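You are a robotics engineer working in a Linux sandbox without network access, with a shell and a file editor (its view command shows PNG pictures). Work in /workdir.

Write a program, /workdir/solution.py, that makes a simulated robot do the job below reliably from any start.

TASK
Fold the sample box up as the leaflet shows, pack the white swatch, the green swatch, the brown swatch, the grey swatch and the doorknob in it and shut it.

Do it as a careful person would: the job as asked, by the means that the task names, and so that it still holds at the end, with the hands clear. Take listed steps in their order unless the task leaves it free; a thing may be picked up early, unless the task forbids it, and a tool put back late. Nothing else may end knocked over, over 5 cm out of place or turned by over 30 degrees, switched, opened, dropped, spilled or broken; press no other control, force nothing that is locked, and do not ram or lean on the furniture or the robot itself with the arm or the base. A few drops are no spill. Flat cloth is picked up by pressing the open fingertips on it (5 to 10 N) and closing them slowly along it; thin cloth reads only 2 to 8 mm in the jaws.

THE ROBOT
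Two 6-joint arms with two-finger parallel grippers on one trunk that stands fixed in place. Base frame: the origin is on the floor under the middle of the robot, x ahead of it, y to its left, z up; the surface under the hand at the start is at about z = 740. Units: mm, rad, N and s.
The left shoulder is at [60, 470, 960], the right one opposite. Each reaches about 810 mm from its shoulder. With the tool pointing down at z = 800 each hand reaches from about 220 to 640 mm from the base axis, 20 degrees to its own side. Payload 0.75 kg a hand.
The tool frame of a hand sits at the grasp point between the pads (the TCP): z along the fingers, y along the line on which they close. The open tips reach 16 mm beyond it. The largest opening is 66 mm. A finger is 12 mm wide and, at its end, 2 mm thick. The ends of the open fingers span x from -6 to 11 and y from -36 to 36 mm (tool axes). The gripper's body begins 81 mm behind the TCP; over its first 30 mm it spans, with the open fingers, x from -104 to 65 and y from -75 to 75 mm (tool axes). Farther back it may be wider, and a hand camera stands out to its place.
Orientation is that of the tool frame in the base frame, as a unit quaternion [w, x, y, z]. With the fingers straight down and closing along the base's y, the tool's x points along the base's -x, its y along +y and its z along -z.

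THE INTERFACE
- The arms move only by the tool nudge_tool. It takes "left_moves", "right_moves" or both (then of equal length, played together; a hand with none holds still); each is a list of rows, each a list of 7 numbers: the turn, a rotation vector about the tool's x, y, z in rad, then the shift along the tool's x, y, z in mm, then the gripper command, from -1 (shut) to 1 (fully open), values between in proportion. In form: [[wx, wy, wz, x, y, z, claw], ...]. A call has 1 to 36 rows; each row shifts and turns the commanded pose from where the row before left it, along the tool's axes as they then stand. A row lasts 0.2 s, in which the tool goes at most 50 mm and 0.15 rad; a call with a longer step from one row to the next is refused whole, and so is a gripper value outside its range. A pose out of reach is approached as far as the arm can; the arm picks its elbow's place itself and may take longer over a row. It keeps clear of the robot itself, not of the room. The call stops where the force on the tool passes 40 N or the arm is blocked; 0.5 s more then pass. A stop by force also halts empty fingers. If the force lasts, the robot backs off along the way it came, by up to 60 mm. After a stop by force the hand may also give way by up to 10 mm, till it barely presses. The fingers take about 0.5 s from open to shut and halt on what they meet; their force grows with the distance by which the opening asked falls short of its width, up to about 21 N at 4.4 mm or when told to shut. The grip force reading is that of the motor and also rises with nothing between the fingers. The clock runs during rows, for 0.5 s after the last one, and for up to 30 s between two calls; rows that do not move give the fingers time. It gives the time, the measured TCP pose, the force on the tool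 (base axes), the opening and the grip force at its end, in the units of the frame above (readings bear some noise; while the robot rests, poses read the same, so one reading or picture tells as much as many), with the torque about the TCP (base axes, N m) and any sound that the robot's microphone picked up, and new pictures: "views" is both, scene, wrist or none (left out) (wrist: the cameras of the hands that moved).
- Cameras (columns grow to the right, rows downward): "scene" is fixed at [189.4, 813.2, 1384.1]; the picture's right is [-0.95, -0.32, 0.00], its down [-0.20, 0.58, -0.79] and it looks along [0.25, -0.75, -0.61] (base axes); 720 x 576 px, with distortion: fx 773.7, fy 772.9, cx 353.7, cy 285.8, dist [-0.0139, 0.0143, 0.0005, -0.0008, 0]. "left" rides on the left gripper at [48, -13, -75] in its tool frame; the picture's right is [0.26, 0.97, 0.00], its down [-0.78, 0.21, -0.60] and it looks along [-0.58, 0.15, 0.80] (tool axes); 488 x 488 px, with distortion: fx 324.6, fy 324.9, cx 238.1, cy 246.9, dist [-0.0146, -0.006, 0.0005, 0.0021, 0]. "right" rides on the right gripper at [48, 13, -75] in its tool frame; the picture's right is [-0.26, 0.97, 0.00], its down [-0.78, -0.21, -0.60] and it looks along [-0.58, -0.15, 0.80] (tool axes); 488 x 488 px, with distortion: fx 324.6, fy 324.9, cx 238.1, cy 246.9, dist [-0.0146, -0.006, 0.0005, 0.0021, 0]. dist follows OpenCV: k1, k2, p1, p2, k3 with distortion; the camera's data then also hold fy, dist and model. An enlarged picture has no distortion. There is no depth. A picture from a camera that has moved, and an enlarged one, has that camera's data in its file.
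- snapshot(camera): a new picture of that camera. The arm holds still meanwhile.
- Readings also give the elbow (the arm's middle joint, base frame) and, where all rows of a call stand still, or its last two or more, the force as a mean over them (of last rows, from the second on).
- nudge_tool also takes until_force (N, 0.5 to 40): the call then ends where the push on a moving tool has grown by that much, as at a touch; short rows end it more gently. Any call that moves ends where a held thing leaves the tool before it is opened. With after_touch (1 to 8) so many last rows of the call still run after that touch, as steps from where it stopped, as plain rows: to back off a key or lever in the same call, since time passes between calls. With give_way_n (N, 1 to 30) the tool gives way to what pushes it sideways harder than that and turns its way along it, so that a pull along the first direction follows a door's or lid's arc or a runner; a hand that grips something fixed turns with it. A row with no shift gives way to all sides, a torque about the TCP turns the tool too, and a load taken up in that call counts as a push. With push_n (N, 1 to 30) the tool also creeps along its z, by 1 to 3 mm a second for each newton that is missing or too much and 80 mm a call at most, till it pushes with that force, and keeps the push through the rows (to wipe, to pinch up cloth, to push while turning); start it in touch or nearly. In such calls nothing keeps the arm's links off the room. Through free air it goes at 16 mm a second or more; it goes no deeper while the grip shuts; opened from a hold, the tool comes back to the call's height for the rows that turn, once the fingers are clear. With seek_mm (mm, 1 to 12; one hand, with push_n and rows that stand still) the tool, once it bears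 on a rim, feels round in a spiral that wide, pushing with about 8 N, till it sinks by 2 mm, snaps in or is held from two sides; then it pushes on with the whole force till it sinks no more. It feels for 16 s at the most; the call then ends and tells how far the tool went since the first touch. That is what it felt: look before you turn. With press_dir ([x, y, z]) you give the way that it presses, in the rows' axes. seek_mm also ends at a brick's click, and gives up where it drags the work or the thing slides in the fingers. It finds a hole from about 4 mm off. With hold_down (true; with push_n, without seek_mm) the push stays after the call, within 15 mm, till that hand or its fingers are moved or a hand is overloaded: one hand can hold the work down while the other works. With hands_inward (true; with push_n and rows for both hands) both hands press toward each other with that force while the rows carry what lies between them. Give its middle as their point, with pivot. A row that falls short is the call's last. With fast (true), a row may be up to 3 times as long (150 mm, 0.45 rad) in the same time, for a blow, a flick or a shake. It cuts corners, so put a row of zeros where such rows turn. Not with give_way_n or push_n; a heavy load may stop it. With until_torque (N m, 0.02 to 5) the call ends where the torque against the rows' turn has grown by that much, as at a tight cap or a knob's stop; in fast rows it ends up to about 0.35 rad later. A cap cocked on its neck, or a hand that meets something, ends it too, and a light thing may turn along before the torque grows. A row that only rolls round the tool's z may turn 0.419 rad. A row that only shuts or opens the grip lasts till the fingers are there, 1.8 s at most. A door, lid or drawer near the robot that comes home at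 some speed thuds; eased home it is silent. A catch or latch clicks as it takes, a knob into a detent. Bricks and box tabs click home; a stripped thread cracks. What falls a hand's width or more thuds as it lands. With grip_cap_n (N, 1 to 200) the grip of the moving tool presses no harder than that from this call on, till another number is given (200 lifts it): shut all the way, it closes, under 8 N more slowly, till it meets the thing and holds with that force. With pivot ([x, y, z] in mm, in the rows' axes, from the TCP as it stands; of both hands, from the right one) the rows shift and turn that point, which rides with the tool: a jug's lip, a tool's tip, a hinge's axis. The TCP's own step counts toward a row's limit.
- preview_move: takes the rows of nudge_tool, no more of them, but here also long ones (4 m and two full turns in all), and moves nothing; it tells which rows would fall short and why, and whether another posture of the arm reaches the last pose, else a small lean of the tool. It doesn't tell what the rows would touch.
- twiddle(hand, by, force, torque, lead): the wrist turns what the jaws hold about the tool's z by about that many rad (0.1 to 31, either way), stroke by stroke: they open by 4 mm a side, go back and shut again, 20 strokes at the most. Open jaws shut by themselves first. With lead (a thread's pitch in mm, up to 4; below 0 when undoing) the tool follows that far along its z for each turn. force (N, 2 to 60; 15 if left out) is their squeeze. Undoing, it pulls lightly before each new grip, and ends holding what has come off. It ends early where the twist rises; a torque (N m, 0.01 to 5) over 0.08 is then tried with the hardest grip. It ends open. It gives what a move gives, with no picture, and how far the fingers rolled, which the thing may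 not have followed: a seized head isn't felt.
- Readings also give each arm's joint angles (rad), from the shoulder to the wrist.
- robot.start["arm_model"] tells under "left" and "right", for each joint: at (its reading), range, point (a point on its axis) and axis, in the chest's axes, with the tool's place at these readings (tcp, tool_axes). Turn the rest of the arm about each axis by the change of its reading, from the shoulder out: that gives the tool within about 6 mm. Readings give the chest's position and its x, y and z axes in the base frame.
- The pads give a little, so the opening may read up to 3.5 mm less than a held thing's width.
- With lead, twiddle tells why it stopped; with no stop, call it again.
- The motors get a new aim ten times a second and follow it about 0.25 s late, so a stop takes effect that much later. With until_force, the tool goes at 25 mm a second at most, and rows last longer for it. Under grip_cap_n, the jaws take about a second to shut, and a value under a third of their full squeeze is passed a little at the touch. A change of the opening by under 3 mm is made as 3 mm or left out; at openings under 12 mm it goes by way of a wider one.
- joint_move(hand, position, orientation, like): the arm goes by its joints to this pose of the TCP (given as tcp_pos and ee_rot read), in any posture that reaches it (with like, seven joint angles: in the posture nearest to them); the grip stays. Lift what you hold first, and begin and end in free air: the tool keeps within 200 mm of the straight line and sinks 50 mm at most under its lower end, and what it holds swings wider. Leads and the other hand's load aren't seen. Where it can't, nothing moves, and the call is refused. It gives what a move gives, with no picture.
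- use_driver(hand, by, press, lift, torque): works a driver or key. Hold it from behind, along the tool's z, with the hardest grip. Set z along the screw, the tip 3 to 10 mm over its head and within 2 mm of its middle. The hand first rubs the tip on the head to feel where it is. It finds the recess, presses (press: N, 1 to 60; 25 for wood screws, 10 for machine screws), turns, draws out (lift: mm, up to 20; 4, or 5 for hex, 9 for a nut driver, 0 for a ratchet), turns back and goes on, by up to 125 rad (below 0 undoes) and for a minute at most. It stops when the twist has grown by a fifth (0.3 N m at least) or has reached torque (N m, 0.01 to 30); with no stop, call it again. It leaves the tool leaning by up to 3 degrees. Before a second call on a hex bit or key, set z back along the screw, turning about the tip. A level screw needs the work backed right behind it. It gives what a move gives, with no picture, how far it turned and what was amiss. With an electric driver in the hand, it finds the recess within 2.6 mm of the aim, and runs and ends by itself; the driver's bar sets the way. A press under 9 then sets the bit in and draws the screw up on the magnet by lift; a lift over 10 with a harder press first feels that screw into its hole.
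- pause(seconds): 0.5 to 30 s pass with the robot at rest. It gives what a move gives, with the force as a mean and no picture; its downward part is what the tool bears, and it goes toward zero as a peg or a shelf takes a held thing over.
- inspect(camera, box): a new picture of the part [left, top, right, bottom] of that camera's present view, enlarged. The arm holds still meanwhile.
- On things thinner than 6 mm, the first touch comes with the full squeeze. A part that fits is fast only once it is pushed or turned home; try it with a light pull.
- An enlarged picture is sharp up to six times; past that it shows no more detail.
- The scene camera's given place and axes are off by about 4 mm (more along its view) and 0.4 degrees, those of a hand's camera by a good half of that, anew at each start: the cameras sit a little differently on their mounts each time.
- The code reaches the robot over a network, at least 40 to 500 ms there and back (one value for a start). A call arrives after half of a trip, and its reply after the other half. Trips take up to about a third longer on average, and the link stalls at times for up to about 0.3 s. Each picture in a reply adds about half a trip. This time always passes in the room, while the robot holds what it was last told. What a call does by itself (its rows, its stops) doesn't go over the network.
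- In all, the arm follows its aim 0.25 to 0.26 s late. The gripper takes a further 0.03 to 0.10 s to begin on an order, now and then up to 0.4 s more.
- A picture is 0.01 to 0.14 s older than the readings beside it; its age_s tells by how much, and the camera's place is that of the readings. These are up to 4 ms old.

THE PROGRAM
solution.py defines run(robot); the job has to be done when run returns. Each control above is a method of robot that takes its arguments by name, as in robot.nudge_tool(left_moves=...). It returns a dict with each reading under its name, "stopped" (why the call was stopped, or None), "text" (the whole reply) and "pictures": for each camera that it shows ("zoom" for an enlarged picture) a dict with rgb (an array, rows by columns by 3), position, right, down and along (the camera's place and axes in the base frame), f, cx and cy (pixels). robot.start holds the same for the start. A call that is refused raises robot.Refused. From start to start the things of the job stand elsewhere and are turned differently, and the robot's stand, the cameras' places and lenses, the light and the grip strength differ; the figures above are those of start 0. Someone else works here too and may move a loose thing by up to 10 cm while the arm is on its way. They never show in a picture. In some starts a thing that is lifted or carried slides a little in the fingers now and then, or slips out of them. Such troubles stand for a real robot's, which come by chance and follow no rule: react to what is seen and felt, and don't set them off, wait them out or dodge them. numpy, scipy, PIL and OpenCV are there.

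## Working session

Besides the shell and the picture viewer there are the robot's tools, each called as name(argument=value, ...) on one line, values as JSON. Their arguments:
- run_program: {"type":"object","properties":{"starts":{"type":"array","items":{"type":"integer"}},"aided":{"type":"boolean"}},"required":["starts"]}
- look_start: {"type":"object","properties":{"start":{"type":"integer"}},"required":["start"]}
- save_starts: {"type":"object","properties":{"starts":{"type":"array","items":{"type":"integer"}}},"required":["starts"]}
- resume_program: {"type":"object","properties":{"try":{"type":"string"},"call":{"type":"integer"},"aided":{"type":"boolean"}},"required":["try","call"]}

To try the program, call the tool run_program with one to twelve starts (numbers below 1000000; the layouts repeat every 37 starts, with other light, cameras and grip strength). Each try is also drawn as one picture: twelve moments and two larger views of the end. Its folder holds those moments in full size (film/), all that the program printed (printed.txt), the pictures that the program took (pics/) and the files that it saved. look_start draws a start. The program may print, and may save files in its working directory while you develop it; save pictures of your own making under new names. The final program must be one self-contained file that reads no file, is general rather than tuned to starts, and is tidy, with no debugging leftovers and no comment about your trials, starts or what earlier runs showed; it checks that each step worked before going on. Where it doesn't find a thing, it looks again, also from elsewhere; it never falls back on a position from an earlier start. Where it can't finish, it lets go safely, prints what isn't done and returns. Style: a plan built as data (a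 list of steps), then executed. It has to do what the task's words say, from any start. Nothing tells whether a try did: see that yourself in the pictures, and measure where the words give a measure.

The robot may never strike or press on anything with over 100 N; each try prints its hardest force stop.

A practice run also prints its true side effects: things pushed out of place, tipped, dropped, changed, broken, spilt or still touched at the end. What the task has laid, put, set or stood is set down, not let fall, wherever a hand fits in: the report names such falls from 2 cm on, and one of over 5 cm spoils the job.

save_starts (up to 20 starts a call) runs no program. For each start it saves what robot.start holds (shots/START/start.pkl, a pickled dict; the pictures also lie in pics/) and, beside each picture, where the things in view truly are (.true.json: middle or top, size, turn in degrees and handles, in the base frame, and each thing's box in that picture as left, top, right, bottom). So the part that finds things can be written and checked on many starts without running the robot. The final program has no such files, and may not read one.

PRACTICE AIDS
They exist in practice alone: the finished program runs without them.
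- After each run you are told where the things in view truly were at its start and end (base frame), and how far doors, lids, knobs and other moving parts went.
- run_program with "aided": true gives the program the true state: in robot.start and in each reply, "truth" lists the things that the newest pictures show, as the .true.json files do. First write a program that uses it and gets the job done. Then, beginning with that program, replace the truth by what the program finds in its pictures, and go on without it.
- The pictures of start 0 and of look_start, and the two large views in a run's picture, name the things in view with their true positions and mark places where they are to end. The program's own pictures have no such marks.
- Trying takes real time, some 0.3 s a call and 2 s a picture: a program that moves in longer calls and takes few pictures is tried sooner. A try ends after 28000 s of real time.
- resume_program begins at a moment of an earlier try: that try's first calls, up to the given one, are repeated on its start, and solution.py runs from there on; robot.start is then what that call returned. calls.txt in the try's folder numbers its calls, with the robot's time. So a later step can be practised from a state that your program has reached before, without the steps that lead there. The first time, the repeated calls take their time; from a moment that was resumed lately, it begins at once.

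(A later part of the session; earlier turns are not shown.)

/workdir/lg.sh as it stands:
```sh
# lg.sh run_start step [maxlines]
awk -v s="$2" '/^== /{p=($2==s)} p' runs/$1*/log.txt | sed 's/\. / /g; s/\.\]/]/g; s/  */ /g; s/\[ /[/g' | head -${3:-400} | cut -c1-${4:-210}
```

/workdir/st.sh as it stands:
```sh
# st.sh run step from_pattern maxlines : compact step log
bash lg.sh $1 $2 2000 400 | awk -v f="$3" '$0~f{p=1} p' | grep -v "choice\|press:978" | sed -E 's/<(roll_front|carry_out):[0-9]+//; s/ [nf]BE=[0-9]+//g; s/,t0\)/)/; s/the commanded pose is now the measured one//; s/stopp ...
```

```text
truly, at the start (base frame, mm): sample box middle [382.0, 25.0, 741.0], turned 143.0 degrees; white swatch middle [284.0, 307.0, 749.0], turned 26.0 degrees; sample box inside top [381.0, 24.0, 743.0], turned 143.0 degrees; green swatch middle [305.0, 424.0, 749.0], turned 96.0 degrees; brown swatch middle [516.0, 312.0, 749.0], turned 167.0 degrees; grey swatch middle [359.0, -369.0, 749.0], turned 167.0 degrees; doorknob middle [324.0, -442.0, 751.0], turned 27.0 degrees; sample box right front ear middle [347.0, 198.0, 741.0], turned to -0.0 degrees (shut 90.0, open 0.0); sample box front wall middle [452.0, 119.0, 741.0], turned to -0.0 degrees (shut 90.0, open 0.0); sample box wall top middle [470.0, 142.0, 741.0], turned to -0.0 degrees (shut 90.0, open 0.0); sample box inner wall middle [487.0, 165.0, 741.0], turned to -0.0 degrees (shut 90.0, open 0.0); sample box right side middle [276.0, 104.0, 741.0], turned to 0.0 degrees (shut 90.0, open 0.0); sample box back wall middle [312.0, -69.0, 741.0], turned to -0.0 degrees (shut 90.0, open 0.0); sample box lid middle [245.0, -159.0, 741.0], turned to 0.0 degrees (shut 90.0, open 0.0); sample box right back ear middle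 [207.0, 10.0, 741.0], turned to 0.0 degrees (shut 90.0, open 0.0); sample box right lid wing middle [146.0, -89.0, 741.0], turned to 0.0 degrees (shut 90.0, open 0.0)
truly, at the end (base frame, mm): sample box middle [402.0, -10.0, 741.0], turned -180.0 degrees; sample box right back ear middle [324.0, -99.0, 767.0], turned to 90.0 degrees (shut 90.0, open 0.0); sample box back wall middle [402.0, -103.0, 767.0], turned to 87.5 degrees (shut 90.0, open 0.0); sample box right front ear middle [324.0, 78.0, 767.0], turned to 89.6 degrees (shut 90.0, open 0.0); sample box wall top middle [401.0, 79.0, 793.0], turned to 90.3 degrees (shut 90.0, open 0.0); sample box front wall middle [401.0, 82.0, 767.0], turned to 89.4 degrees (shut 90.0, open 0.0); sample box lid flap middle [401.0, 70.0, 774.0], turned to 88.1 degrees (shut 90.0, open 0.0); sample box right lid wing middle [302.0, -14.0, 774.0], turned to 96.4 degrees (shut 90.0, open 0.0); sample box lid middle [402.0, -17.0, 794.0], turned to 91.4 degrees (shut 90.0, open 0.0); sample box right side middle [295.0, -11.0, 767.0], turned to 89.3 degrees (shut 90.0, open 0.0)
truly, parts that move: sample box right front ear turns from 90 (shut) to 0 (open) degrees: -0 at the start, -2.9 to 131.9 on the way, 89.6 at the end; sample box front wall turns from 90 (shut) to 0 (open) degrees: -0 at the start, -0.7 to 90.5 on the way, 89.4 at the end; sample box wall top turns from 90 (shut) to 0 (open) degrees: -0 at the start, -0.1 to 110.6 on the way, 90.3 at the end; sample box inner wall turns from 90 (shut) to 0 (open) degrees: -0 at the start, -1.3 to 108.5 on the way, 88.9 at the end; sample box right side turns from 90 (shut) to 0 (open) degrees: 0 at the start, 0 to 135.9 on the way, 89.3 at the end; sample box back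 wall turns from 90 (shut) to 0 (open) degrees: -0 at the start, -0.9 to 90.5 on the way, 87.5 at the end; sample box lid turns from 90 (shut) to 0 (open) degrees: 0 at the start, -0.7 to 91.4 on the way, 91.4 at the end; sample box right back ear turns from 90 (shut) to 0 (open) degrees: 0 at the start, -2.8 to 154.4 on the way, 90 at the end
Trying to see that the grey swatch is out of the way: something slipped out of the right hand.
The box is folded, packed and shut.

start 139: the program ran to its end; ended at 1571 s after 763 calls; force stops 0; side effects: none; picture: runs/078_start139/film.png
truly, at the start (base frame, mm): sample box middle [411.0, 44.0, 741.0], turned 169.0 degrees; white swatch middle [437.0, 360.0, 749.0], turned -92.0 degrees; sample box inside top [410.0, 42.0, 743.0], turned 169.0 degrees; green swatch middle [652.0, 267.0, 749.0], turned -168.0 degrees; brown swatch middle [291.0, 433.0, 749.0], turned 131.0 degrees; grey swatch middle [454.0, -484.0, 749.0], turned 45.0 degrees; doorknob middle [420.0, -374.0, 751.0], turned -57.0 degrees; sample box right front ear middle [304.0, 185.0, 741.0], turned to -0.0 degrees (shut 90.0, open 0.0); sample box right side middle [281.0, 70.0, 741.0], turned to 0.0 degrees (shut 90.0, open 0.0); sample box front wall middle [434.0, 159.0, 741.0], turned to -0.0 degrees (shut 90.0, open 0.0); sample box wall top middle [439.0, 187.0, 741.0], turned to -0.0 degrees (shut 90.0, open 0.0); sample box right back ear middle [258.0, -45.0, 741.0], turned to 0.0 degrees (shut 90.0, open 0.0); sample box inner wall middle [445.0, 215.0, 741.0], turned to -0.0 degrees (shut 90.0, open 0.0); sample box right lid wing middle [245.0, -160.0, 741.0], turned to 0.0 degrees (shut 90.0, open 0.0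); sample box back wall middle [387.0, -71.0, 741.0], turned to -0.0 degrees (shut 90.0, open 0.0); sample box lid middle [365.0, -181.0, 741.0], turned to 0.0 degrees (shut 90.0, open 0.0)
truly, at the end (base frame, mm): sample box middle [404.0, -11.0, 741.0], turned -180.0 degrees; sample box right back ear middle [326.0, -99.0, 767.0], turned to 90.1 degrees (shut 90.0, open 0.0); sample box back wall middle [404.0, -103.0, 767.0], turned to 87.6 degrees (shut 90.0, open 0.0); sample box wall top middle [404.0, 78.0, 793.0], turned to 90.5 degrees (shut 90.0, open 0.0); sample box front wall middle [404.0, 81.0, 767.0], turned to 89.4 degrees (shut 90.0, open 0.0); sample box inner wall middle [404.0, 74.0, 767.0], turned to 88.7 degrees (shut 90.0, open 0.0); sample box lid flap middle [404.0, 70.0, 772.0], turned to 87.5 degrees (shut 90.0, open 0.0); sample box right lid wing middle [304.0, -14.0, 773.0], turned to 95.8 degrees (shut 90.0, open 0.0); sample box lid middle [404.0, -18.0, 793.0], turned to 92.1 degrees (shut 90.0, open 0.0); sample box right side middle [297.0, -11.0, 767.0], turned to 89.3 degrees (shut 90.0, open 0.0)
truly, parts that move: sample box right front ear turns from 90 (shut) to 0 (open) degrees: -0 at the start, -0.4 to 131.9 on the way, 89.6 at the end; sample box right side turns from 90 (shut) to 0 (open) degrees: 0 at the start, 0 to 133.5 on the way, 89.3 at the end; sample box front wall turns from 90 (shut) to 0 (open) degrees: -0 at the start, -0.2 to 90.5 on the way, 89.4 at the end; sample box wall top turns from 90 (shut) to 0 (open) degrees: -0 at the start, -0.1 to 99.1 on the way, 90.5 at the end; sample box right back ear turns from 90 (shut) to 0 (open) degrees: 0 at the start, -0.4 to 154.8 on the way, 90.1 at the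 end; sample box inner wall turns from 90 (shut) to 0 (open) degrees: -0 at the start, -0.2 to 109.5 on the way, 88.7 at the end; sample box right lid wing turns from 90 (shut) to 0 (open) degrees: 0 at the start, 0 to 163.5 on the way, 95.8 at the end; sample box back wall turns from 90 (shut) to 0 (open) degrees: -0 at the start, -0.6 to 90.5 on the way, 87.6 at the end
The box is folded, packed and shut.

start 140: the program ran to its end; ended at 1688 s after 789 calls; force stops 1, the hardest at 41 N; side effects: none; picture: runs/078_start140/film.png
truly, at the start (base frame, mm): sample box middle [411.0, 111.0, 742.0], turned -166.0 degrees; white swatch middle [497.0, 421.0, 749.0], turned -105.0 degrees; sample box inside top [411.0, 110.0, 743.0], turned -166.0 degrees; green swatch middle [329.0, 390.0, 749.0], turned 69.0 degrees; brown swatch middle [656.0, 357.0, 749.0], turned 49.0 degrees; grey swatch middle [562.0, -332.0, 749.0], turned 155.0 degrees; doorknob middle [399.0, -375.0, 751.0], turned 89.0 degrees; sample box inner wall middle [368.0, 280.0, 741.0], turned to 0.0 degrees (shut 90.0, open 0.0); sample box wall top middle [375.0, 253.0, 741.0], turned to 0.0 degrees (shut 90.0, open 0.0); sample box front wall middle [382.0, 225.0, 741.0], turned to 0.0 degrees (shut 90.0, open 0.0); sample box left front ear middle [510.0, 258.0, 742.0], turned to 0.0 degrees (shut 90.0, open 0.0); sample box right back ear middle [312.0, -34.0, 742.0], turned to 0.0 degrees (shut 90.0, open 0.0); sample box right lid wing middle [350.0, -144.0, 741.0], turned to 0.0 degrees (shut 90.0, open 0.0); sample box left side middle [539.0, 144.0, 742.0], turned to 0.0 degrees (shut 90.0, open 0.0); sample box right front ear middle [254.0, 193.0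, 742.0], turned to 0.0 degrees (shut 90.0, open 0.0); sample box right side middle [283.0, 79.0, 742.0], turned to -0.0 degrees (shut 90.0, open 0.0)
truly, at the end (base frame, mm): sample box middle [400.0, -8.0, 741.0], turned -179.0 degrees; sample box right back ear middle [323.0, -97.0, 767.0], turned to 89.9 degrees (shut 90.0, open 0.0); sample box back wall middle [401.0, -100.0, 767.0], turned to 89.7 degrees (shut 90.0, open 0.0); sample box right front ear middle [322.0, 79.0, 767.0], turned to 89.6 degrees (shut 90.0, open 0.0); sample box wall top middle [399.0, 80.0, 793.0], turned to 89.4 degrees (shut 90.0, open 0.0); sample box front wall middle [399.0, 84.0, 767.0], turned to 89.4 degrees (shut 90.0, open 0.0); sample box lid flap middle [399.0, 73.0, 772.0], turned to 90.1 degrees (shut 90.0, open 0.0); sample box right lid wing middle [300.0, -11.0, 773.0], turned to 96.1 degrees (shut 90.0, open 0.0); sample box lid middle [400.0, -14.0, 793.0], turned to 90.0 degrees (shut 90.0, open 0.0); sample box right side middle [293.0, -10.0, 767.0], turned to 89.2 degrees (shut 90.0, open 0.0)
truly, parts that move: sample box inner wall turns from 90 (shut) to 0 (open) degrees: 0 at the start, -1.3 to 109.4 on the way, 89.8 at the end; sample box wall top turns from 90 (shut) to 0 (open) degrees: 0 at the start, -0.1 to 111 on the way, 89.4 at the end; sample box front wall turns from 90 (shut) to 0 (open) degrees: 0 at the start, -2 to 90.6 on the way, 89.4 at the end; sample box left front ear turns from 90 (shut) to 0 (open) degrees: 0 at the start, -0.6 to 132.2 on the way, 89.6 at the end; sample box right back ear turns from 90 (shut) to 0 (open) degrees: 0 at the start, -1 to 155.4 on the way, 89.9 at the end; sample box right lid wing turns from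 90 (shut) to 0 (open) degrees: 0 at the start, 0 to 163.7 on the way, 96.1 at the end; sample box left side turns from 90 (shut) to 0 (open) degrees: 0 at the start, 0 to 130.9 on the way, 89.2 at the end; sample box right front ear turns from 90 (shut) to 0 (open) degrees: 0 at the start, -1 to 132.3 on the way, 89.6 at the end
Trying to prise up the inner wall: the fingertip is too near the crease.
Trying to raise the front wall and lock it over the ears: the front wall does not come upright.
Trying to raise the front wall and lock it over the ears: the left hand met something hard.
The box is folded, packed and shut.

start 141: the program ran to its end; ended at 1507 s after 757 calls; force stops 1, the hardest at 45 N; side effects: none; picture: runs/078_start141/film.png
truly, at the start (base frame, mm): sample box middle [448.0, -37.0, 741.0], turned -160.0 degrees; white swatch middle [361.0, 353.0, 749.0], turned 9.0 degrees; sample box inside top [449.0, -39.0, 743.0], turned -160.0 degrees; green swatch middle [527.0, 242.0, 749.0], turned -61.0 degrees; brown swatch middle [646.0, 315.0, 749.0], turned 52.0 degrees; grey swatch middle [436.0, -438.0, 749.0], turned 150.0 degrees; doorknob middle [338.0, -450.0, 751.0], turned -80.0 degrees; sample box right side middle [324.0, -82.0, 741.0], turned to 0.0 degrees (shut 90.0, open 0.0); sample box right back ear middle [364.0, -192.0, 741.0], turned to 0.0 degrees (shut 90.0, open 0.0); sample box back wall middle [488.0, -147.0, 741.0], turned to -0.0 degrees (shut 90.0, open 0.0); sample box right front ear middle [284.0, 28.0, 741.0], turned to -0.0 degrees (shut 90.0, open 0.0); sample box inner wall middle [389.0, 127.0, 741.0], turned to -0.0 degrees (shut 90.0, open 0.0); sample box right lid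 wing middle [413.0, -298.0, 741.0], turned to 0.0 degrees (shut 90.0, open 0.0); sample box wall top middle [398.0, 100.0, 741.0], turned to -0.0 degrees (shut 90.0, open 0.0); sample box front wall middle [408.0, 73.0, 741.0], turned to -0.0 degrees (shut 90.0, open 0.0); sample box lid middle [526.0, -253.0, 741.0], turned to 0.0 degrees (shut 90.0, open 0.0)
truly, at the end (base frame, mm): sample box middle [402.0, -11.0, 741.0], turned 180.0 degrees; sample box right back ear middle [324.0, -99.0, 767.0], turned to 89.6 degrees (shut 90.0, open 0.0); sample box back wall middle [402.0, -103.0, 767.0], turned to 89.4 degrees (shut 90.0, open 0.0); sample box wall top middle [403.0, 78.0, 793.0], turned to 80.6 degrees (shut 90.0, open 0.0); sample box front wall middle [403.0, 81.0, 767.0], turned to 89.5 degrees (shut 90.0, open 0.0); sample box inner wall middle [403.0, 74.0, 769.0], turned to 98.5 degrees (shut 90.0, open 0.0); sample box lid flap middle [403.0, 70.0, 773.0], turned to 89.8 degrees (shut 90.0, open 0.0); sample box right lid wing middle [302.0, -13.0, 773.0], turned to 95.4 degrees (shut 90.0, open 0.0); sample box lid middle [402.0, -16.0, 793.0], turned to 90.2 degrees (shut 90.0, open 0.0); sample box right side middle [296.0, -11.0, 767.0], turned to 89.2 degrees (shut 90.0, open 0.0)
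truly, parts that move: sample box right side turns from 90 (shut) to 0 (open) degrees: 0 at the start, 0 to 135.4 on the way, 89.2 at the end; sample box right back ear turns from 90 (shut) to 0 (open) degrees: 0 at the start, -2 to 154.8 on the way, 89.6 at the end; sample box back wall turns from 90 (shut) to 0 (open) degrees: -0 at the start, -0.8 to 90.5 on the way, 89.4 at the end; sample box right front ear turns from 90 (shut) to 0 (open) degrees: -0 at the start, -2 to 132.4 on the way, 89.6 at the end; sample box inner wall turns from 90 (shut) to 0 (open) degrees: -0 at the start, -0.2 to 109.7 on the way, 98.5 at the end; sample box right lid wing turns from 90 (shut) to 0 (open) degrees: 0 at the start, 0 to 163.3 on the way, 95.4 at the end; sample box wall top turns from 90 (shut) to 0 (open) degrees: -0 at the start, -0.1 to 113.1 on the way, 80.6 at the end; sample box front wall turns from 90 (shut) to 0 (open) degrees: -0 at the start, -0.8 to 90.5 on the way, 89.5 at the end
Trying to raise the front wall and lock it over the ears: the left hand met something hard.
Trying to pack the brown swatch: the brown swatch is not where it was.
The box is folded, packed and shut.

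start 142: the program ran to its end; ended at 279 s after 139 calls; force stops 0; side effects: none; picture: runs/078_start142/film.png
truly, at the start (base frame, mm): sample box middle [395.0, 64.0, 741.0], turned -177.0 degrees; white swatch middle [476.0, 490.0, 749.0], turned 22.0 degrees; sample box inside top [395.0, 63.0, 743.0], turned -177.0 degrees; green swatch middle [428.0, 370.0, 749.0], turned 55.0 degrees; brown swatch middle [636.0, 372.0, 749.0], turned -41.0 degrees; grey swatch middle [668.0, -317.0, 749.0], turned 16.0 degrees; doorknob middle [357.0, -382.0, 751.0], turned 17.0 degrees; sample box inner wall middle [385.0, 238.0, 741.0], turned to -0.0 degrees (shut 90.0, open 0.0); sample box wall top middle [386.0, 210.0, 741.0], turned to -0.0 degrees (shut 90.0, open 0.0); sample box front wall middle [388.0, 181.0, 741.0], turned to -0.0 degrees (shut 90.0, open 0.0); sample box left front ear middle [520.0, 189.0, 741.0], turned to -0.0 degrees (shut 90.0, open 0.0); sample box right front ear middle [256.0, 174.0, 741.0], turned to -0.0 degrees (shut 90.0, open 0.0); sample box right back ear middle [270.0, -60.0, 741.0], turned to 0.0 degrees (shut 90.0, open 0.0); sample box right side middle [263.0, 56.0, 741.0], turned to 0.0 degrees (shut 90.0, open 0.0); sample box back wall middle [402.0, -53.0, 741.0], turned to -0.0 degrees (shut 90.0, open 0.0); sample box right lid wing middle [287.0, -175.0, 741.0], turned to 0.0 degrees (shut 90.0, open 0.0)
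truly, at the end (base frame, mm): sample box middle [375.0, 8.0, 742.0], turned -179.0 degrees; white swatch middle [476.0, 490.0, 749.0], turned 22.0 degrees; sample box inside top [375.0, 6.0, 743.0], turned -179.0 degrees; green swatch middle [364.0, 401.0, 749.0], turned 0.0 degrees; brown swatch middle [636.0, 372.0, 749.0], turned -41.0 degrees; grey swatch middle [668.0, -317.0, 749.0], turned 16.0 degrees; doorknob middle [406.0, -446.0, 751.0], turned 16.0 degrees; sample box lid flap middle [378.0, -329.0, 741.0], turned to 0.0 degrees (shut 90.0, open 0.0); sample box right lid wing middle [255.0, -226.0, 742.0], turned to 0.0 degrees (shut 90.0, open 0.0); sample box lid middle [377.0, -222.0, 742.0], turned to -0.0 degrees (shut 90.0, open 0.0); sample box inner wall middle [373.0, 182.0, 742.0], turned to -0.0 degrees (shut 90.0, open 0.0); sample box wall top middle [373.0, 154.0, 742.0], turned to -0.0 degrees (shut 90.0, open 0.0); sample box left lid wing middle [499.0, -224.0, 742.0], turned to 0.2 degrees (shut 90.0, open 0.0); sample box right front ear middle [241.0, 124.0, 742.0], turned to 0.0 degrees (shut 90.0, open 0.0); sample box front wall middle [373.0, 125.0, 742.0], turned to -0.0 degrees (shut 90.0, open 0.0); sample box right back ear middle [244.0, -110.0, 742.0], turned to 0.2 degrees (shut 90.0, open 0.0)
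truly, parts that move: sample box inner wall turns from 90 (shut) to 0 (open) degrees: -0 at the start, -0 to -0 on the way, -0 at the end; sample box wall top turns from 90 (shut) to 0 (open) degrees: -0 at the start, -0 to -0 on the way, -0 at the end; sample box front wall turns from 90 (shut) to 0 (open) degrees: -0 at the start, -0 to -0 on the way, -0 at the end; sample box left front ear turns from 90 (shut) to 0 (open) degrees: -0 at the start, -0 to -0 on the way, 0 at the end; sample box right front ear turns from 90 (shut) to 0 (open) degrees: -0 at the start, -0 to -0 on the way, 0 at the end; sample box right back ear turns from 90 (shut) to 0 (open) degrees: 0 at the start, 0 to 0.2 on the way, 0.2 at the end; sample box right side turns from 90 (shut) to 0 (open) degrees: 0 at the start, 0 to 0 on the way, 0 at the end; sample box back wall turns from 90 (shut) to 0 (open) degrees: -0 at the start, -0 to 0.1 on the way, 0 at the end
Trying to raise the near side wall: the left arm cannot follow its path.
Trying to raise the near side wall: there is no way to reach the place.
Trying to raise the near side wall: there is no way to reach the place.
Trying to raise the near side wall: there is no way to reach the place.
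Trying to raise the near side wall: there is no way to reach the place.
Not done: raise the near side wall; raise the far side wall; turn in the far front ear; turn in the near front ear; turn in the far back ear; turn in

start 143: the program ran to its end; ended at 1811 s after 749 calls; force stops 0; side effects: none; picture: runs/078_start143/film.png
truly, at the start (base frame, mm): sample box middle [395.0, 26.0, 741.0], turned 163.0 degrees; white swatch middle [417.0, 339.0, 749.0], turned -98.0 degrees; sample box inside top [394.0, 24.0, 743.0], turned 163.0 degrees; green swatch middle [586.0, 224.0, 749.0], turned -74.0 degrees; brown swatch middle [659.0, 382.0, 749.0], turned -87.0 degrees; grey swatch middle [376.0, -442.0, 749.0], turned 142.0 degrees; doorknob middle [559.0, -306.0, 751.0], turned -173.0 degrees; sample box back wall middle [361.0, -87.0, 741.0], turned to -0.0 degrees (shut 90.0, open 0.0); sample box left back ear middle [488.0, -124.0, 741.0], turned to 0.0 degrees (shut 90.0, open 0.0); sample box lid middle [329.0, -194.0, 741.0], turned to 0.0 degrees (shut 90.0, open 0.0); sample box left lid wing middle [445.0, -232.0, 741.0], turned to 0.0 degrees (shut 90.0, open 0.0); sample box left side middle [521.0, -12.0, 741.0], turned to 0.0 degrees (shut 90.0, open 0.0); sample box wall top middle [437.0, 166.0, 741.0], turned to -0.0 degrees (shut 90.0, open 0.0); sample box right front ear middle [302.0, 176.0, 741.0], turned to -0.0 degrees (shut 90.0, open 0.0); sample box inner wall middle [445.0, 193.0, 741.0], turned to -0.0 degrees (shut 90.0, open 0.0); sample box front wall middle [428.0, 138.0, 741.0], turned to -0.0 degrees (shut 90.0, open 0.0)
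truly, at the end (base frame, mm): sample box middle [400.0, -12.0, 741.0], turned 180.0 degrees; sample box right back ear middle [321.0, -100.0, 767.0], turned to 90.2 degrees (shut 90.0, open 0.0); sample box back wall middle [399.0, -105.0, 767.0], turned to 87.5 degrees (shut 90.0, open 0.0); sample box wall top middle [400.0, 76.0, 793.0], turned to 90.4 degrees (shut 90.0, open 0.0); sample box front wall middle [400.0, 79.0, 767.0], turned to 89.4 degrees (shut 90.0, open 0.0); sample box lid flap middle [400.0, 68.0, 775.0], turned to 88.3 degrees (shut 90.0, open 0.0); sample box right lid wing middle [300.0, -15.0, 775.0], turned to 95.5 degrees (shut 90.0, open 0.0); sample box lid middle [400.0, -20.0, 794.0], turned to 91.2 degrees (shut 90.0, open 0.0); sample box right side middle [293.0, -12.0, 767.0], turned to 89.2 degrees (shut 90.0, open 0.0)
truly, parts that move: sample box back wall turns from 90 (shut) to 0 (open) degrees: -0 at the start, -1.1 to 90.5 on the way, 87.5 at the end; sample box left back ear turns from 90 (shut) to 0 (open) degrees: 0 at the start, -0.1 to 154 on the way, 90.3 at the end; sample box lid turns from 90 (shut) to 0 (open) degrees: 0 at the start, -0.7 to 91.2 on the way, 91.2 at the end; sample box left lid wing turns from 90 (shut) to 0 (open) degrees: 0 at the start, 0 to 160.7 on the way, 94.2 at the end; sample box left side turns from 90 (shut) to 0 (open) degrees: 0 at the start, 0 to 131.7 on the way, 89.2 at the end; sample box wall top turns from 90 (shut) to 0 (open) degrees: -0 at the start, -0.1 to 110.6 on the way, 90.4 at the end; sample box right front ear turns from 90 (shut) to 0 (open) degrees: -0 at the start, -0 to 132.8 on the way, 89.6 at the end; sample box inner wall turns from 90 (shut) to 0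 (open) degrees: -0 at the start, -1.3 to 109.7 on the way, 88.8 at the end
The box is folded, packed and shut.
```

```bash
cd /workdir; cp sol.py sol_ctx15a.py; bash lg.sh 078_start142 6 100 150 | grep -v "press:\|land:" | tail -32;  bash lg.sh 078_start142 7 14 170; python3 strokes.py 078 | grep -c " 0>0\]"; python3 strokes.py 078 | grep " 0>0\]\| [1-4]>[0-4]\]\|!!" | cut -c1-220
```

```text
== 6 raise the first side wall t101 c56 box(395,64,3,t0) 
 choice choose_crease:1524<cost:1558 l (40, 0, -1) c25
 choice choose_crease:1524<cost:1558 l (-60, 0, -1) c6
 choice choose_crease:1524<cost:1558 l (40, 0, -1) c25
 choice choose_crease:1524<cost:1558 l (-60, 0, -1) c6
 choice choose_crease:1524<crease_flap:1529 l (-60, 0, -1) c6
 steer:1108<travel:1114 l c57 tip[128 60 49] e[-3 -0 -1] w66.0 f[-16 12 1] 
 see#28 l ok n33 w0 [-2.9 -0.4 0.5] 
 set_astride:1456<stroke:1473 l c59 tip[131 62 14] e[0 2 -1] w66.0 f[-15 11 2] 
 rock:1444<set_astride:1458 l c64 tip[130 62 4] e[-1 0 -1] w65.6 f[12 -7 15] 
 stroke:1488<crease_flap:1538 l c65 tip[127 62 3] e[-0 0 0] w59.6 f[0 -0 12] 
 stroke:1492<crease_flap:1538 l c66 tip[121 65 13] e[-4 3 -1] w57.2 f[12 -6 21] box(391,65,4,t0) fS=22 
 wait 3 c67 w57.2 66.0 box(391,65,4,t0) fS=23
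 stroke:1500<crease_flap:1538 l c68 tip[126 64 6] e[-0 2 -0] w66.0 f[-10 10 15] box(390,64,4,t0) fS=7 
 leave:1028<stroke:1501 l c69 tip[127 64 27] e[1 -1 0] w66.0 f[3 -3 -5] 
 see#29 l ok n25 w0 [-2.2 -0.8 0.3] 
 set_astride:1456<stroke:1473 l c71 tip[130 60 18] e[-0 0 -4] w66.0 f[-14 9 2] 
 stroke:1488<crease_flap:1538 l c76 tip[128 62 4] e[1 0 -0] w60.8 f[11 -8 12] box(392,64,4,t0) fS=8 
 stroke:1492<crease_flap:1538 l c77 tip[119 63 22] e[1 2 -1] w51.6 f[6 -1 18] box(390,64,4,t0) fS=55 
 wait 3 c78 w51.6 66.0 
 stroke:1500<crease_flap:1538 l c79 tip[132 62 6] e[1 0 -0] w65.6 f[-8 6 11] box(389,63,5,t0) fS=28 
 leave:1028<stroke:1501 l c80 tip[133 60 43] e[1 -1 -0] w66.0 f[2 -2 -6] box(389,64,5,t0) fS=28 
 see#30 l ok n24 w0 [-2.8 -0.9 -0.3] 
 set_astride:1456<stroke:1473 l c82 tip[124 58 39] e[2 -2 -2] w66.0 f[16 -11 -4] 
 stroke:1488<crease_flap:1538 l c87 tip[119 62 5] e[-1 0 0] w61.4 f[11 -8 10] box(388,64,5,t0) fS=29 
 stroke:1492<crease_flap:1538 l c88 tip[93 62 11] e[-3 1 -2] w18.4 f[4 4 20] box(383,64,5,t0) fS=119 
 wait 1 c89 w18.4 66.0 box(383,64,5,t0) fS=120
 stroke:1500<crease_flap:1538 l c90 tip[116 61 6] e[-1 -0 0] w65.6 f[-7 5 8] box(380,63,5,t0) fS=65 
 leave:1028<stroke:1501 l c91 tip[115 61 70] e[-1 -0 4] w66.0 f[-1 -1 -5] 
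 stroke:1504<crease_flap:1538 l c92 tip[80 63 77] e[-1 2 1] w66.0 f[11 -10 -3] 
 see#31 l ok n32 w0 [2.5 -0.4 0.5] fS 74/65~4
== 7 raise the near side wall t170 c93 box(380,63,5,t0) fS=65
 choice slide:1334<bring_box:1353 l (0, 'far side', -72, -30, 1) c18
 steer:1108<travel:1114 l c94 tip[111 71 85] e[-3 3 -2] w43.2 f[3 -1 2] 
 see#32 l ok n41 w0 [-3 -1.1 0.5] 
 pinch:1290<slide:1338 l c96 tip[118 67 27] e[1 -1 1] w43.2 f[-12 6 4] 
 pinch:1291<slide:1338 l c97 tip[117 68 25] e[-1 -0 -1] w2.0 f[-5 2 4] box(380,63,6,t0) fS=65 
 slide:1340<bring_box:1353 l c97 tip[117 68 25] e[-1 -0 -1] w2.0 f[-5 2 4] 
!!! Trying to raise the near side wall: the left arm cannot follow its path schedule:393<move:983<slide:1340<bring_box:1353<carry_out:2337 c97
 let_go:1245<carry_out:2343 l c98 tip[118 67 26] e[1 -0 1] w22.2 f[-12 5 3] 
 let_go:1246<carry_out:2343 l c99 tip[138 99 75] e[-0 1 3] w22.2 f[-0 -0 -6] 
 let_go:1248<carry_out:2343 l c100 tip[136 100 135] e[-2 2 2] w22.2 f[0 -0 -5] 
 steer:1108<travel:1114 l c101 tip[-60 322 226] e[-0 1 1] w22.2 f[6 -2 1] box(380,63,6,t0) 
 steer:1108<travel:1114 r c102 tip[-132 -428 226] e[0 -1 1] w66.0 f[6 1 0] 
 see#33 s ok n89 w4 [-3.3 -1.5 -0.4] 
13
   nW r(-250,0,1): [w52>40 e4,0 3>3] [w50>48 e-1,0 26>10] [w58>51 e1,1 58>30] [w58>20 e2,0 125>68] [w52>11 e-2,1 163>96]
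   fS l(-40,0,-1): [w61>49 e-6,1 2>2] [w55>54 e1,1 24>9] [w60>52 e2,0 55>28] [w61>16 e-2,-1 123>67] [w58>27 e3,-0 131>77]
   nW r(-250,0,1): [w50>38 e5,0 0>0] [w50>40 e4,0 0>0] [w48>46 e-2,0 22>7] [w52>50 e1,0 27>10] [w58>51 e1,0 59>31] [w61>21 e0,0 125>69]
   fW r(250,0,1): [w55>43 e-4,0 0>0] [w62>55 e0,0 52>26] [w58>45 e-0,1 80>42] [w58>24 e-4,1 126>68] [w54>11 e5,0 161>94]
   nW r(-250,0,1): [w52>40 e5,-0 0>0] [w48>46 e-2,0 21>6] [w57>51 e1,-0 55>28] [w58>19 e1,-0 125>70] [w50>9 e-5,-0 164>96]
   nW r(-250,0,1): [w51>39 e4,1 3>3] [w49>47 e-3,1 25>9] [w58>52 e1,1 58>30] !!the right hand met som
   nS/fS l(72,0,-1): [w58>49 e3,0 0>0] [w52>51 e-3,0 22>7] [w58>53 e0,1 56>29] [w59>16 e-1,1 122>67]
   fS l(-20,0,-1): [w62>51 e-5,0 0>0] [w55>54 e1,0 21>6] [w59>48 e3,1 49>23] [w63>44 e11,-0 68>37] [w57>19 e-2,-1 124>68] [w60>28 e6,-1 129>74]
   fW r(250,0,1): [w55>43 e-8,-1 0>0] [w53>45 e-5,-1 0>0] [w64>47 e-7,-2 0>0] [w53>42 e-6,-1 0>0] [w51>40 e-5,-2 0>0] [w49>48 e1,-1 23>8] !!the far wing does not 
   nW r(-250,0,1): [w44>39 e-9,0 0>0] [w51>48 e-7,1 22>7] [w56>49 e-2,0 56>29] [w58>20 e1,1 126>69] [w50>9 e-4,0 165>97]
   LF r(15,0,-1): [w52>40 e0,4 0>0] [w49>48 e-0,-3 22>8] [w60>52 e0,-1 56>29] [w59>20 e0,-1 124>69]
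   fS l(-20,0,-1): [w60>48 e-6,1 3>3] [w55>52 e-1,2 22>7] [w61>60 e-1,1 25>9] [w61>55 e-1,1 58>30] [w61>18 e-1,-0 123>67] [w59>27 e4,-1 132>77]
   fW r(250,0,1): [w55>42 e-5,-1 0>0] [w51>40 e-7,-1 0>0] [w48>46 e-0,-2 20>6] [w54>53 e-3,-1 25>9] [w59>50 e-1,0 57>29] [w60>21 e-2,2 123>68]
   nW r(-250,0,1): [w50>38 e2,0 0>0] [w52>41 e4,-0 0>0] [w51>49 e-4,0 22>7] [w57>52 e0,-1 55>28] [w58>19 e0,0 124>68] [w51>10 e-3,0 164>96]
   LF r(15,0,-1): [w53>39 e-0,6 0>0] [w52>51 e-0,-1 22>7] [w59>52 e0,0 56>29] [w60>21 e0,2 125>69]
   nW r(-250,0,1): [w48>39 e-8,-0 0>0] [w54>50 e-3,-0 23>8] [w58>51 e1,-0 56>29] [w58>18 e2,-0 127>69] [w51>10 e-4,-1 163>96]
   nS/fS l(-60,0,-1): [w60>57 e-4,3 23>7] [w61>52 e1,2 55>28] [w61>18 e-3,1 120>65] !!the left arm cannot fo !!there is no way to rea !!there is no way to rea !!there is no way to rea !!there is no way to rea !!raise the
   nW r(-250,0,1): [w53>40 e4,0 0>0] [w53>50 e-1,0 23>8] [w59>52 e0,-0 57>30] [w59>21 e0,1 124>69] [w51>10 e-2,1 163>96]
```

```bash
cd /workdir; for s in 141 135; do bash st.sh 078_start$s 15 "squeeze" 75 | grep -v "see#\|steer\|land:10[12][789]<hold\|press:.*10[12][0-9] r" | sed -E 's/ (nS|fS|nFE|fFE)=[0-9]+//g; s/box\([^)]*\)//' | cut -c1-130; echo; done
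```

```text
 squeeze_tabs:1819<lock_front:1861 l c409 tip[42 79 5] e[2 1 -1] w29.6 f[1 2 8]  F=90 T=98 I=58 
 squeeze:1823<squeeze_tabs:1828 l c410 tip[42 81 5] e[2 -1 -0] w26.0 f[9 -10 -7]  F=89 T=96 I=64 
 wait 3 c411 w24.4 0.0  F=89 T=90 I=72
 squeeze:1823<squeeze_tabs:1828 l c412 tip[42 84 5] e[2 1 0] w19.0 f[8 -7 -11]  F=89 T=78 I=90 
 wait 3 c413 w13.3 0.0  F=90 T=70 I=104
 squeeze:1823<squeeze_tabs:1828 l c414 tip[43 89 6] e[3 4 0] w8.6 f[7 -10 -14]  F=90 T=70 I=110 
 wait 3 c415 w8.6 0.0  F=90 T=70 I=110
 squeeze:1823<squeeze_tabs:1833 l c416 tip[42 91 6] e[2 3 0] w8.6 f[1 -13 -7]  F=90 T=71 I=109 
 wait 2 c417 w8.6 0.0  F=90 T=71 I=109
 squeeze:1823<squeeze_tabs:1835 l c418 tip[42 92 5] e[2 3 1] w8.6 f[2 -8 21]  F=90 T=74 I=106 
 ! stop: row 1 (left hand): the force on the tool passed its limit at 45 N (the readings are from after the 
 press_tabs:1844<lock_front:1862 l c420 tip[42 92 3] e[1 -1 -0] w13.5 f[2 -2 -0]  F=90 T=78 I=101 
!!! Trying to raise the front wall and lock it over the ears: the left hand met something hard move:1004<press_tabs:1844<lock_fron
 let_go:1245 l c421 tip[46 89 7] e[4 -3 4] w32.5 f[-7 6 3]  F=90 T=80 I=99 
 let_go:1246 l c422 tip[45 89 68] e[3 -3 4] w32.5 f[1 0 -5]  F=90 T=80 I=99 
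 let_go:1248 l c423 tip[45 88 129] e[3 -3 6] w32.5 f[-1 1 -4] 
 ! heard: click, click
 let_go:1245 r c424 tip[21 -17 8] e[-0 -0 1] w0.0 f[3 2 -6] 
 let_go:1246 r c425 tip[21 -57 53] e[-2 -2 -1] w0.0 f[8 7 -6]  F=90 T=80 I=99 
 let_go:1248 r c426 tip[23 -57 110] e[-0 -2 -3] w0.0 f[-0 0 -6]  F=90 T=80 I=99 

 squeeze_tabs:1819<lock_front:1861 l c394 tip[38 78 4] e[-2 -0 -2] w28.5 f[-10 10 8]  F=90 T=97 I=61 
 squeeze:1823<squeeze_tabs:1828 l c395 tip[39 87 4] e[-1 5 0] w8.4 f[2 -2 2]  F=90 T=71 I=109 
 wait 3 c396 w8.4 0.0 
 squeeze:1823<squeeze_tabs:1833 l c397 tip[39 88 4] e[-1 -0 0] w8.4 f[8 -20 -8] 
 wait 2 c398 w8.4 0.0 
 squeeze:1823<squeeze_tabs:1835 l c399 tip[39 88 4] e[-1 -0 2] w8.4 f[6 -12 24]  F=90 T=72 I=108 
 press_tabs:1844<lock_front:1862 l c400 tip[40 88 5] e[1 -0 2] w40.3 f[-3 3 -2]  F=90 T=74 I=105 
 leave:1028<press_tabs:1845 l c401 tip[40 89 83] e[0 1 -3] w40.3 f[-2 0 -5]  F=90 T=76 I=103 
 press_tabs:1851<lock_front:1862 l c403 tip[40 90 78] e[0 1 -3] w0.0 f[-9 8 0]  F=90 T=76 I=103 
 land:1017<press_tabs:1852 l c404 tip[41 89 68] e[1 1 -2] w0.0 f[1 -2 3] 
 land:1018<press_tabs:1852 l c405 tip[39 91 56] e[-1 3 1] w0.0 f[-1 0 7]  F=90 T=76 I=102 
 press:1014<land:1019 l c406 tip[38 94 53] e[-2 3 -2] w0.0 f[-1 2 9]  F=90 T=77 I=102 
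 press:1014<land:1021 l c407 tip[38 94 53] e[0 -0 -0] w0.0 f[6 -6 28] 
 wait 3 c408 w0.0 0.0  F=90 T=78 I=101
 leave:1028<press_tabs:1854 l c409 tip[36 96 122] e[-2 2 -1] w0.0 f[-2 1 -6] 
 leave:1028<lock_front:1863 r c410 tip[20 -18 86] e[-1 0 -1] w0.0 f[-0 0 -5] 
!!! Trying to raise the front wall and lock it over the ears: the tabs have not clicked home lock_front:1866 c413
 pinch:1290<slide:1338 l c425 tip[-107 0 26] e[1 0 0] w43.3 f[1 -1 4] 
 pinch:1291<slide:1338 l c426 tip[-107 0 25] e[0 0 -0] w1.9 f[-0 -1 6]  F=90 T=78 I=101 
 slide:1340<bring_box:1353 l c427 tip[-102 14 26] e[0 -0 -0] w1.9 f[4 -10 -5]  F=90 T=78 I=101 
 slide:1342<bring_box:1353 l c428 tip[-107 0 86] e[1 0 1] w32.7 f[-1 2 -5]  F=90 T=78 I=101 
 straddle_front:1812<lock_front:1859 l c432 tip[41 75 18] e[1 -0 1] w55.9 f[2 -1 4]  F=90 T=78 I=101 
 squeeze_tabs:1819<lock_front:1861 l c439 tip[37 77 4] e[-3 -2 -2] w28.9 f[3 -1 9] 
 squeeze:1823<squeeze_tabs:1828 l c440 tip[39 85 4] e[-1 3 0] w8.4 f[3 -3 -1]  F=90 T=79 I=101 
 wait 3 c441 w8.4 0.0 
 squeeze:1823<squeeze_tabs:1833 l c442 tip[37 86 5] e[-3 -2 0] w8.4 f[7 -20 -3] 
 wait 2 c443 w8.4 0.0  F=90 T=79 I=101
 squeeze:1823<squeeze_tabs:1835 l c444 tip[37 87 4] e[-3 -2 2] w8.4 f[-4 -4 20]  F=90 T=80 I=101 
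 ! heard: click, click
 press_tabs:1844<lock_front:1862 l c445 tip[38 87 5] e[1 0 1] w40.3 f[0 1 -4]  F=90 T=80 I=99 
 leave:1028<press_tabs:1845 l c446 tip[37 88 87] e[-1 1 1] w40.3 f[-1 1 -5]  F=90 T=80 I=99 
 press_tabs:1851<lock_front:1862 l c448 tip[40 88 80] e[-0 0 -1] w0.0 f[-8 6 1] 
 land:1017<press_tabs:1852 l c449 tip[41 88 69] e[1 -0 -0] w0.0 f[1 -2 3] 
 land:1018<press_tabs:1852 l c450 tip[40 88 56] e[0 0 1] w0.0 f[2 -1 6]  F=90 T=80 I=99 
 press:1014<land:1019 l c451 tip[40 89 56] e[0 0 -0] w0.0 f[3 -5 13]  F=90 T=80 I=99 
 press:1014<land:1021 l c452 tip[40 88 55] e[0 -0 -0] w0.0 f[1 -2 27]  F=90 T=82 I=98 
 wait 3 c453 w0.0 0.0 
 leave:1028<press_tabs:1854 l c454 tip[39 89 124] e[-1 1 -1] w0.0 f[0 -0 -5]  F=90 T=82 I=98 
 leave:1028<lock_front:1863 r c455 tip[20 -18 88] e[-0 -1 1] w0.0 f[-1 -1 -6]  F=90 T=82 I=98 
```

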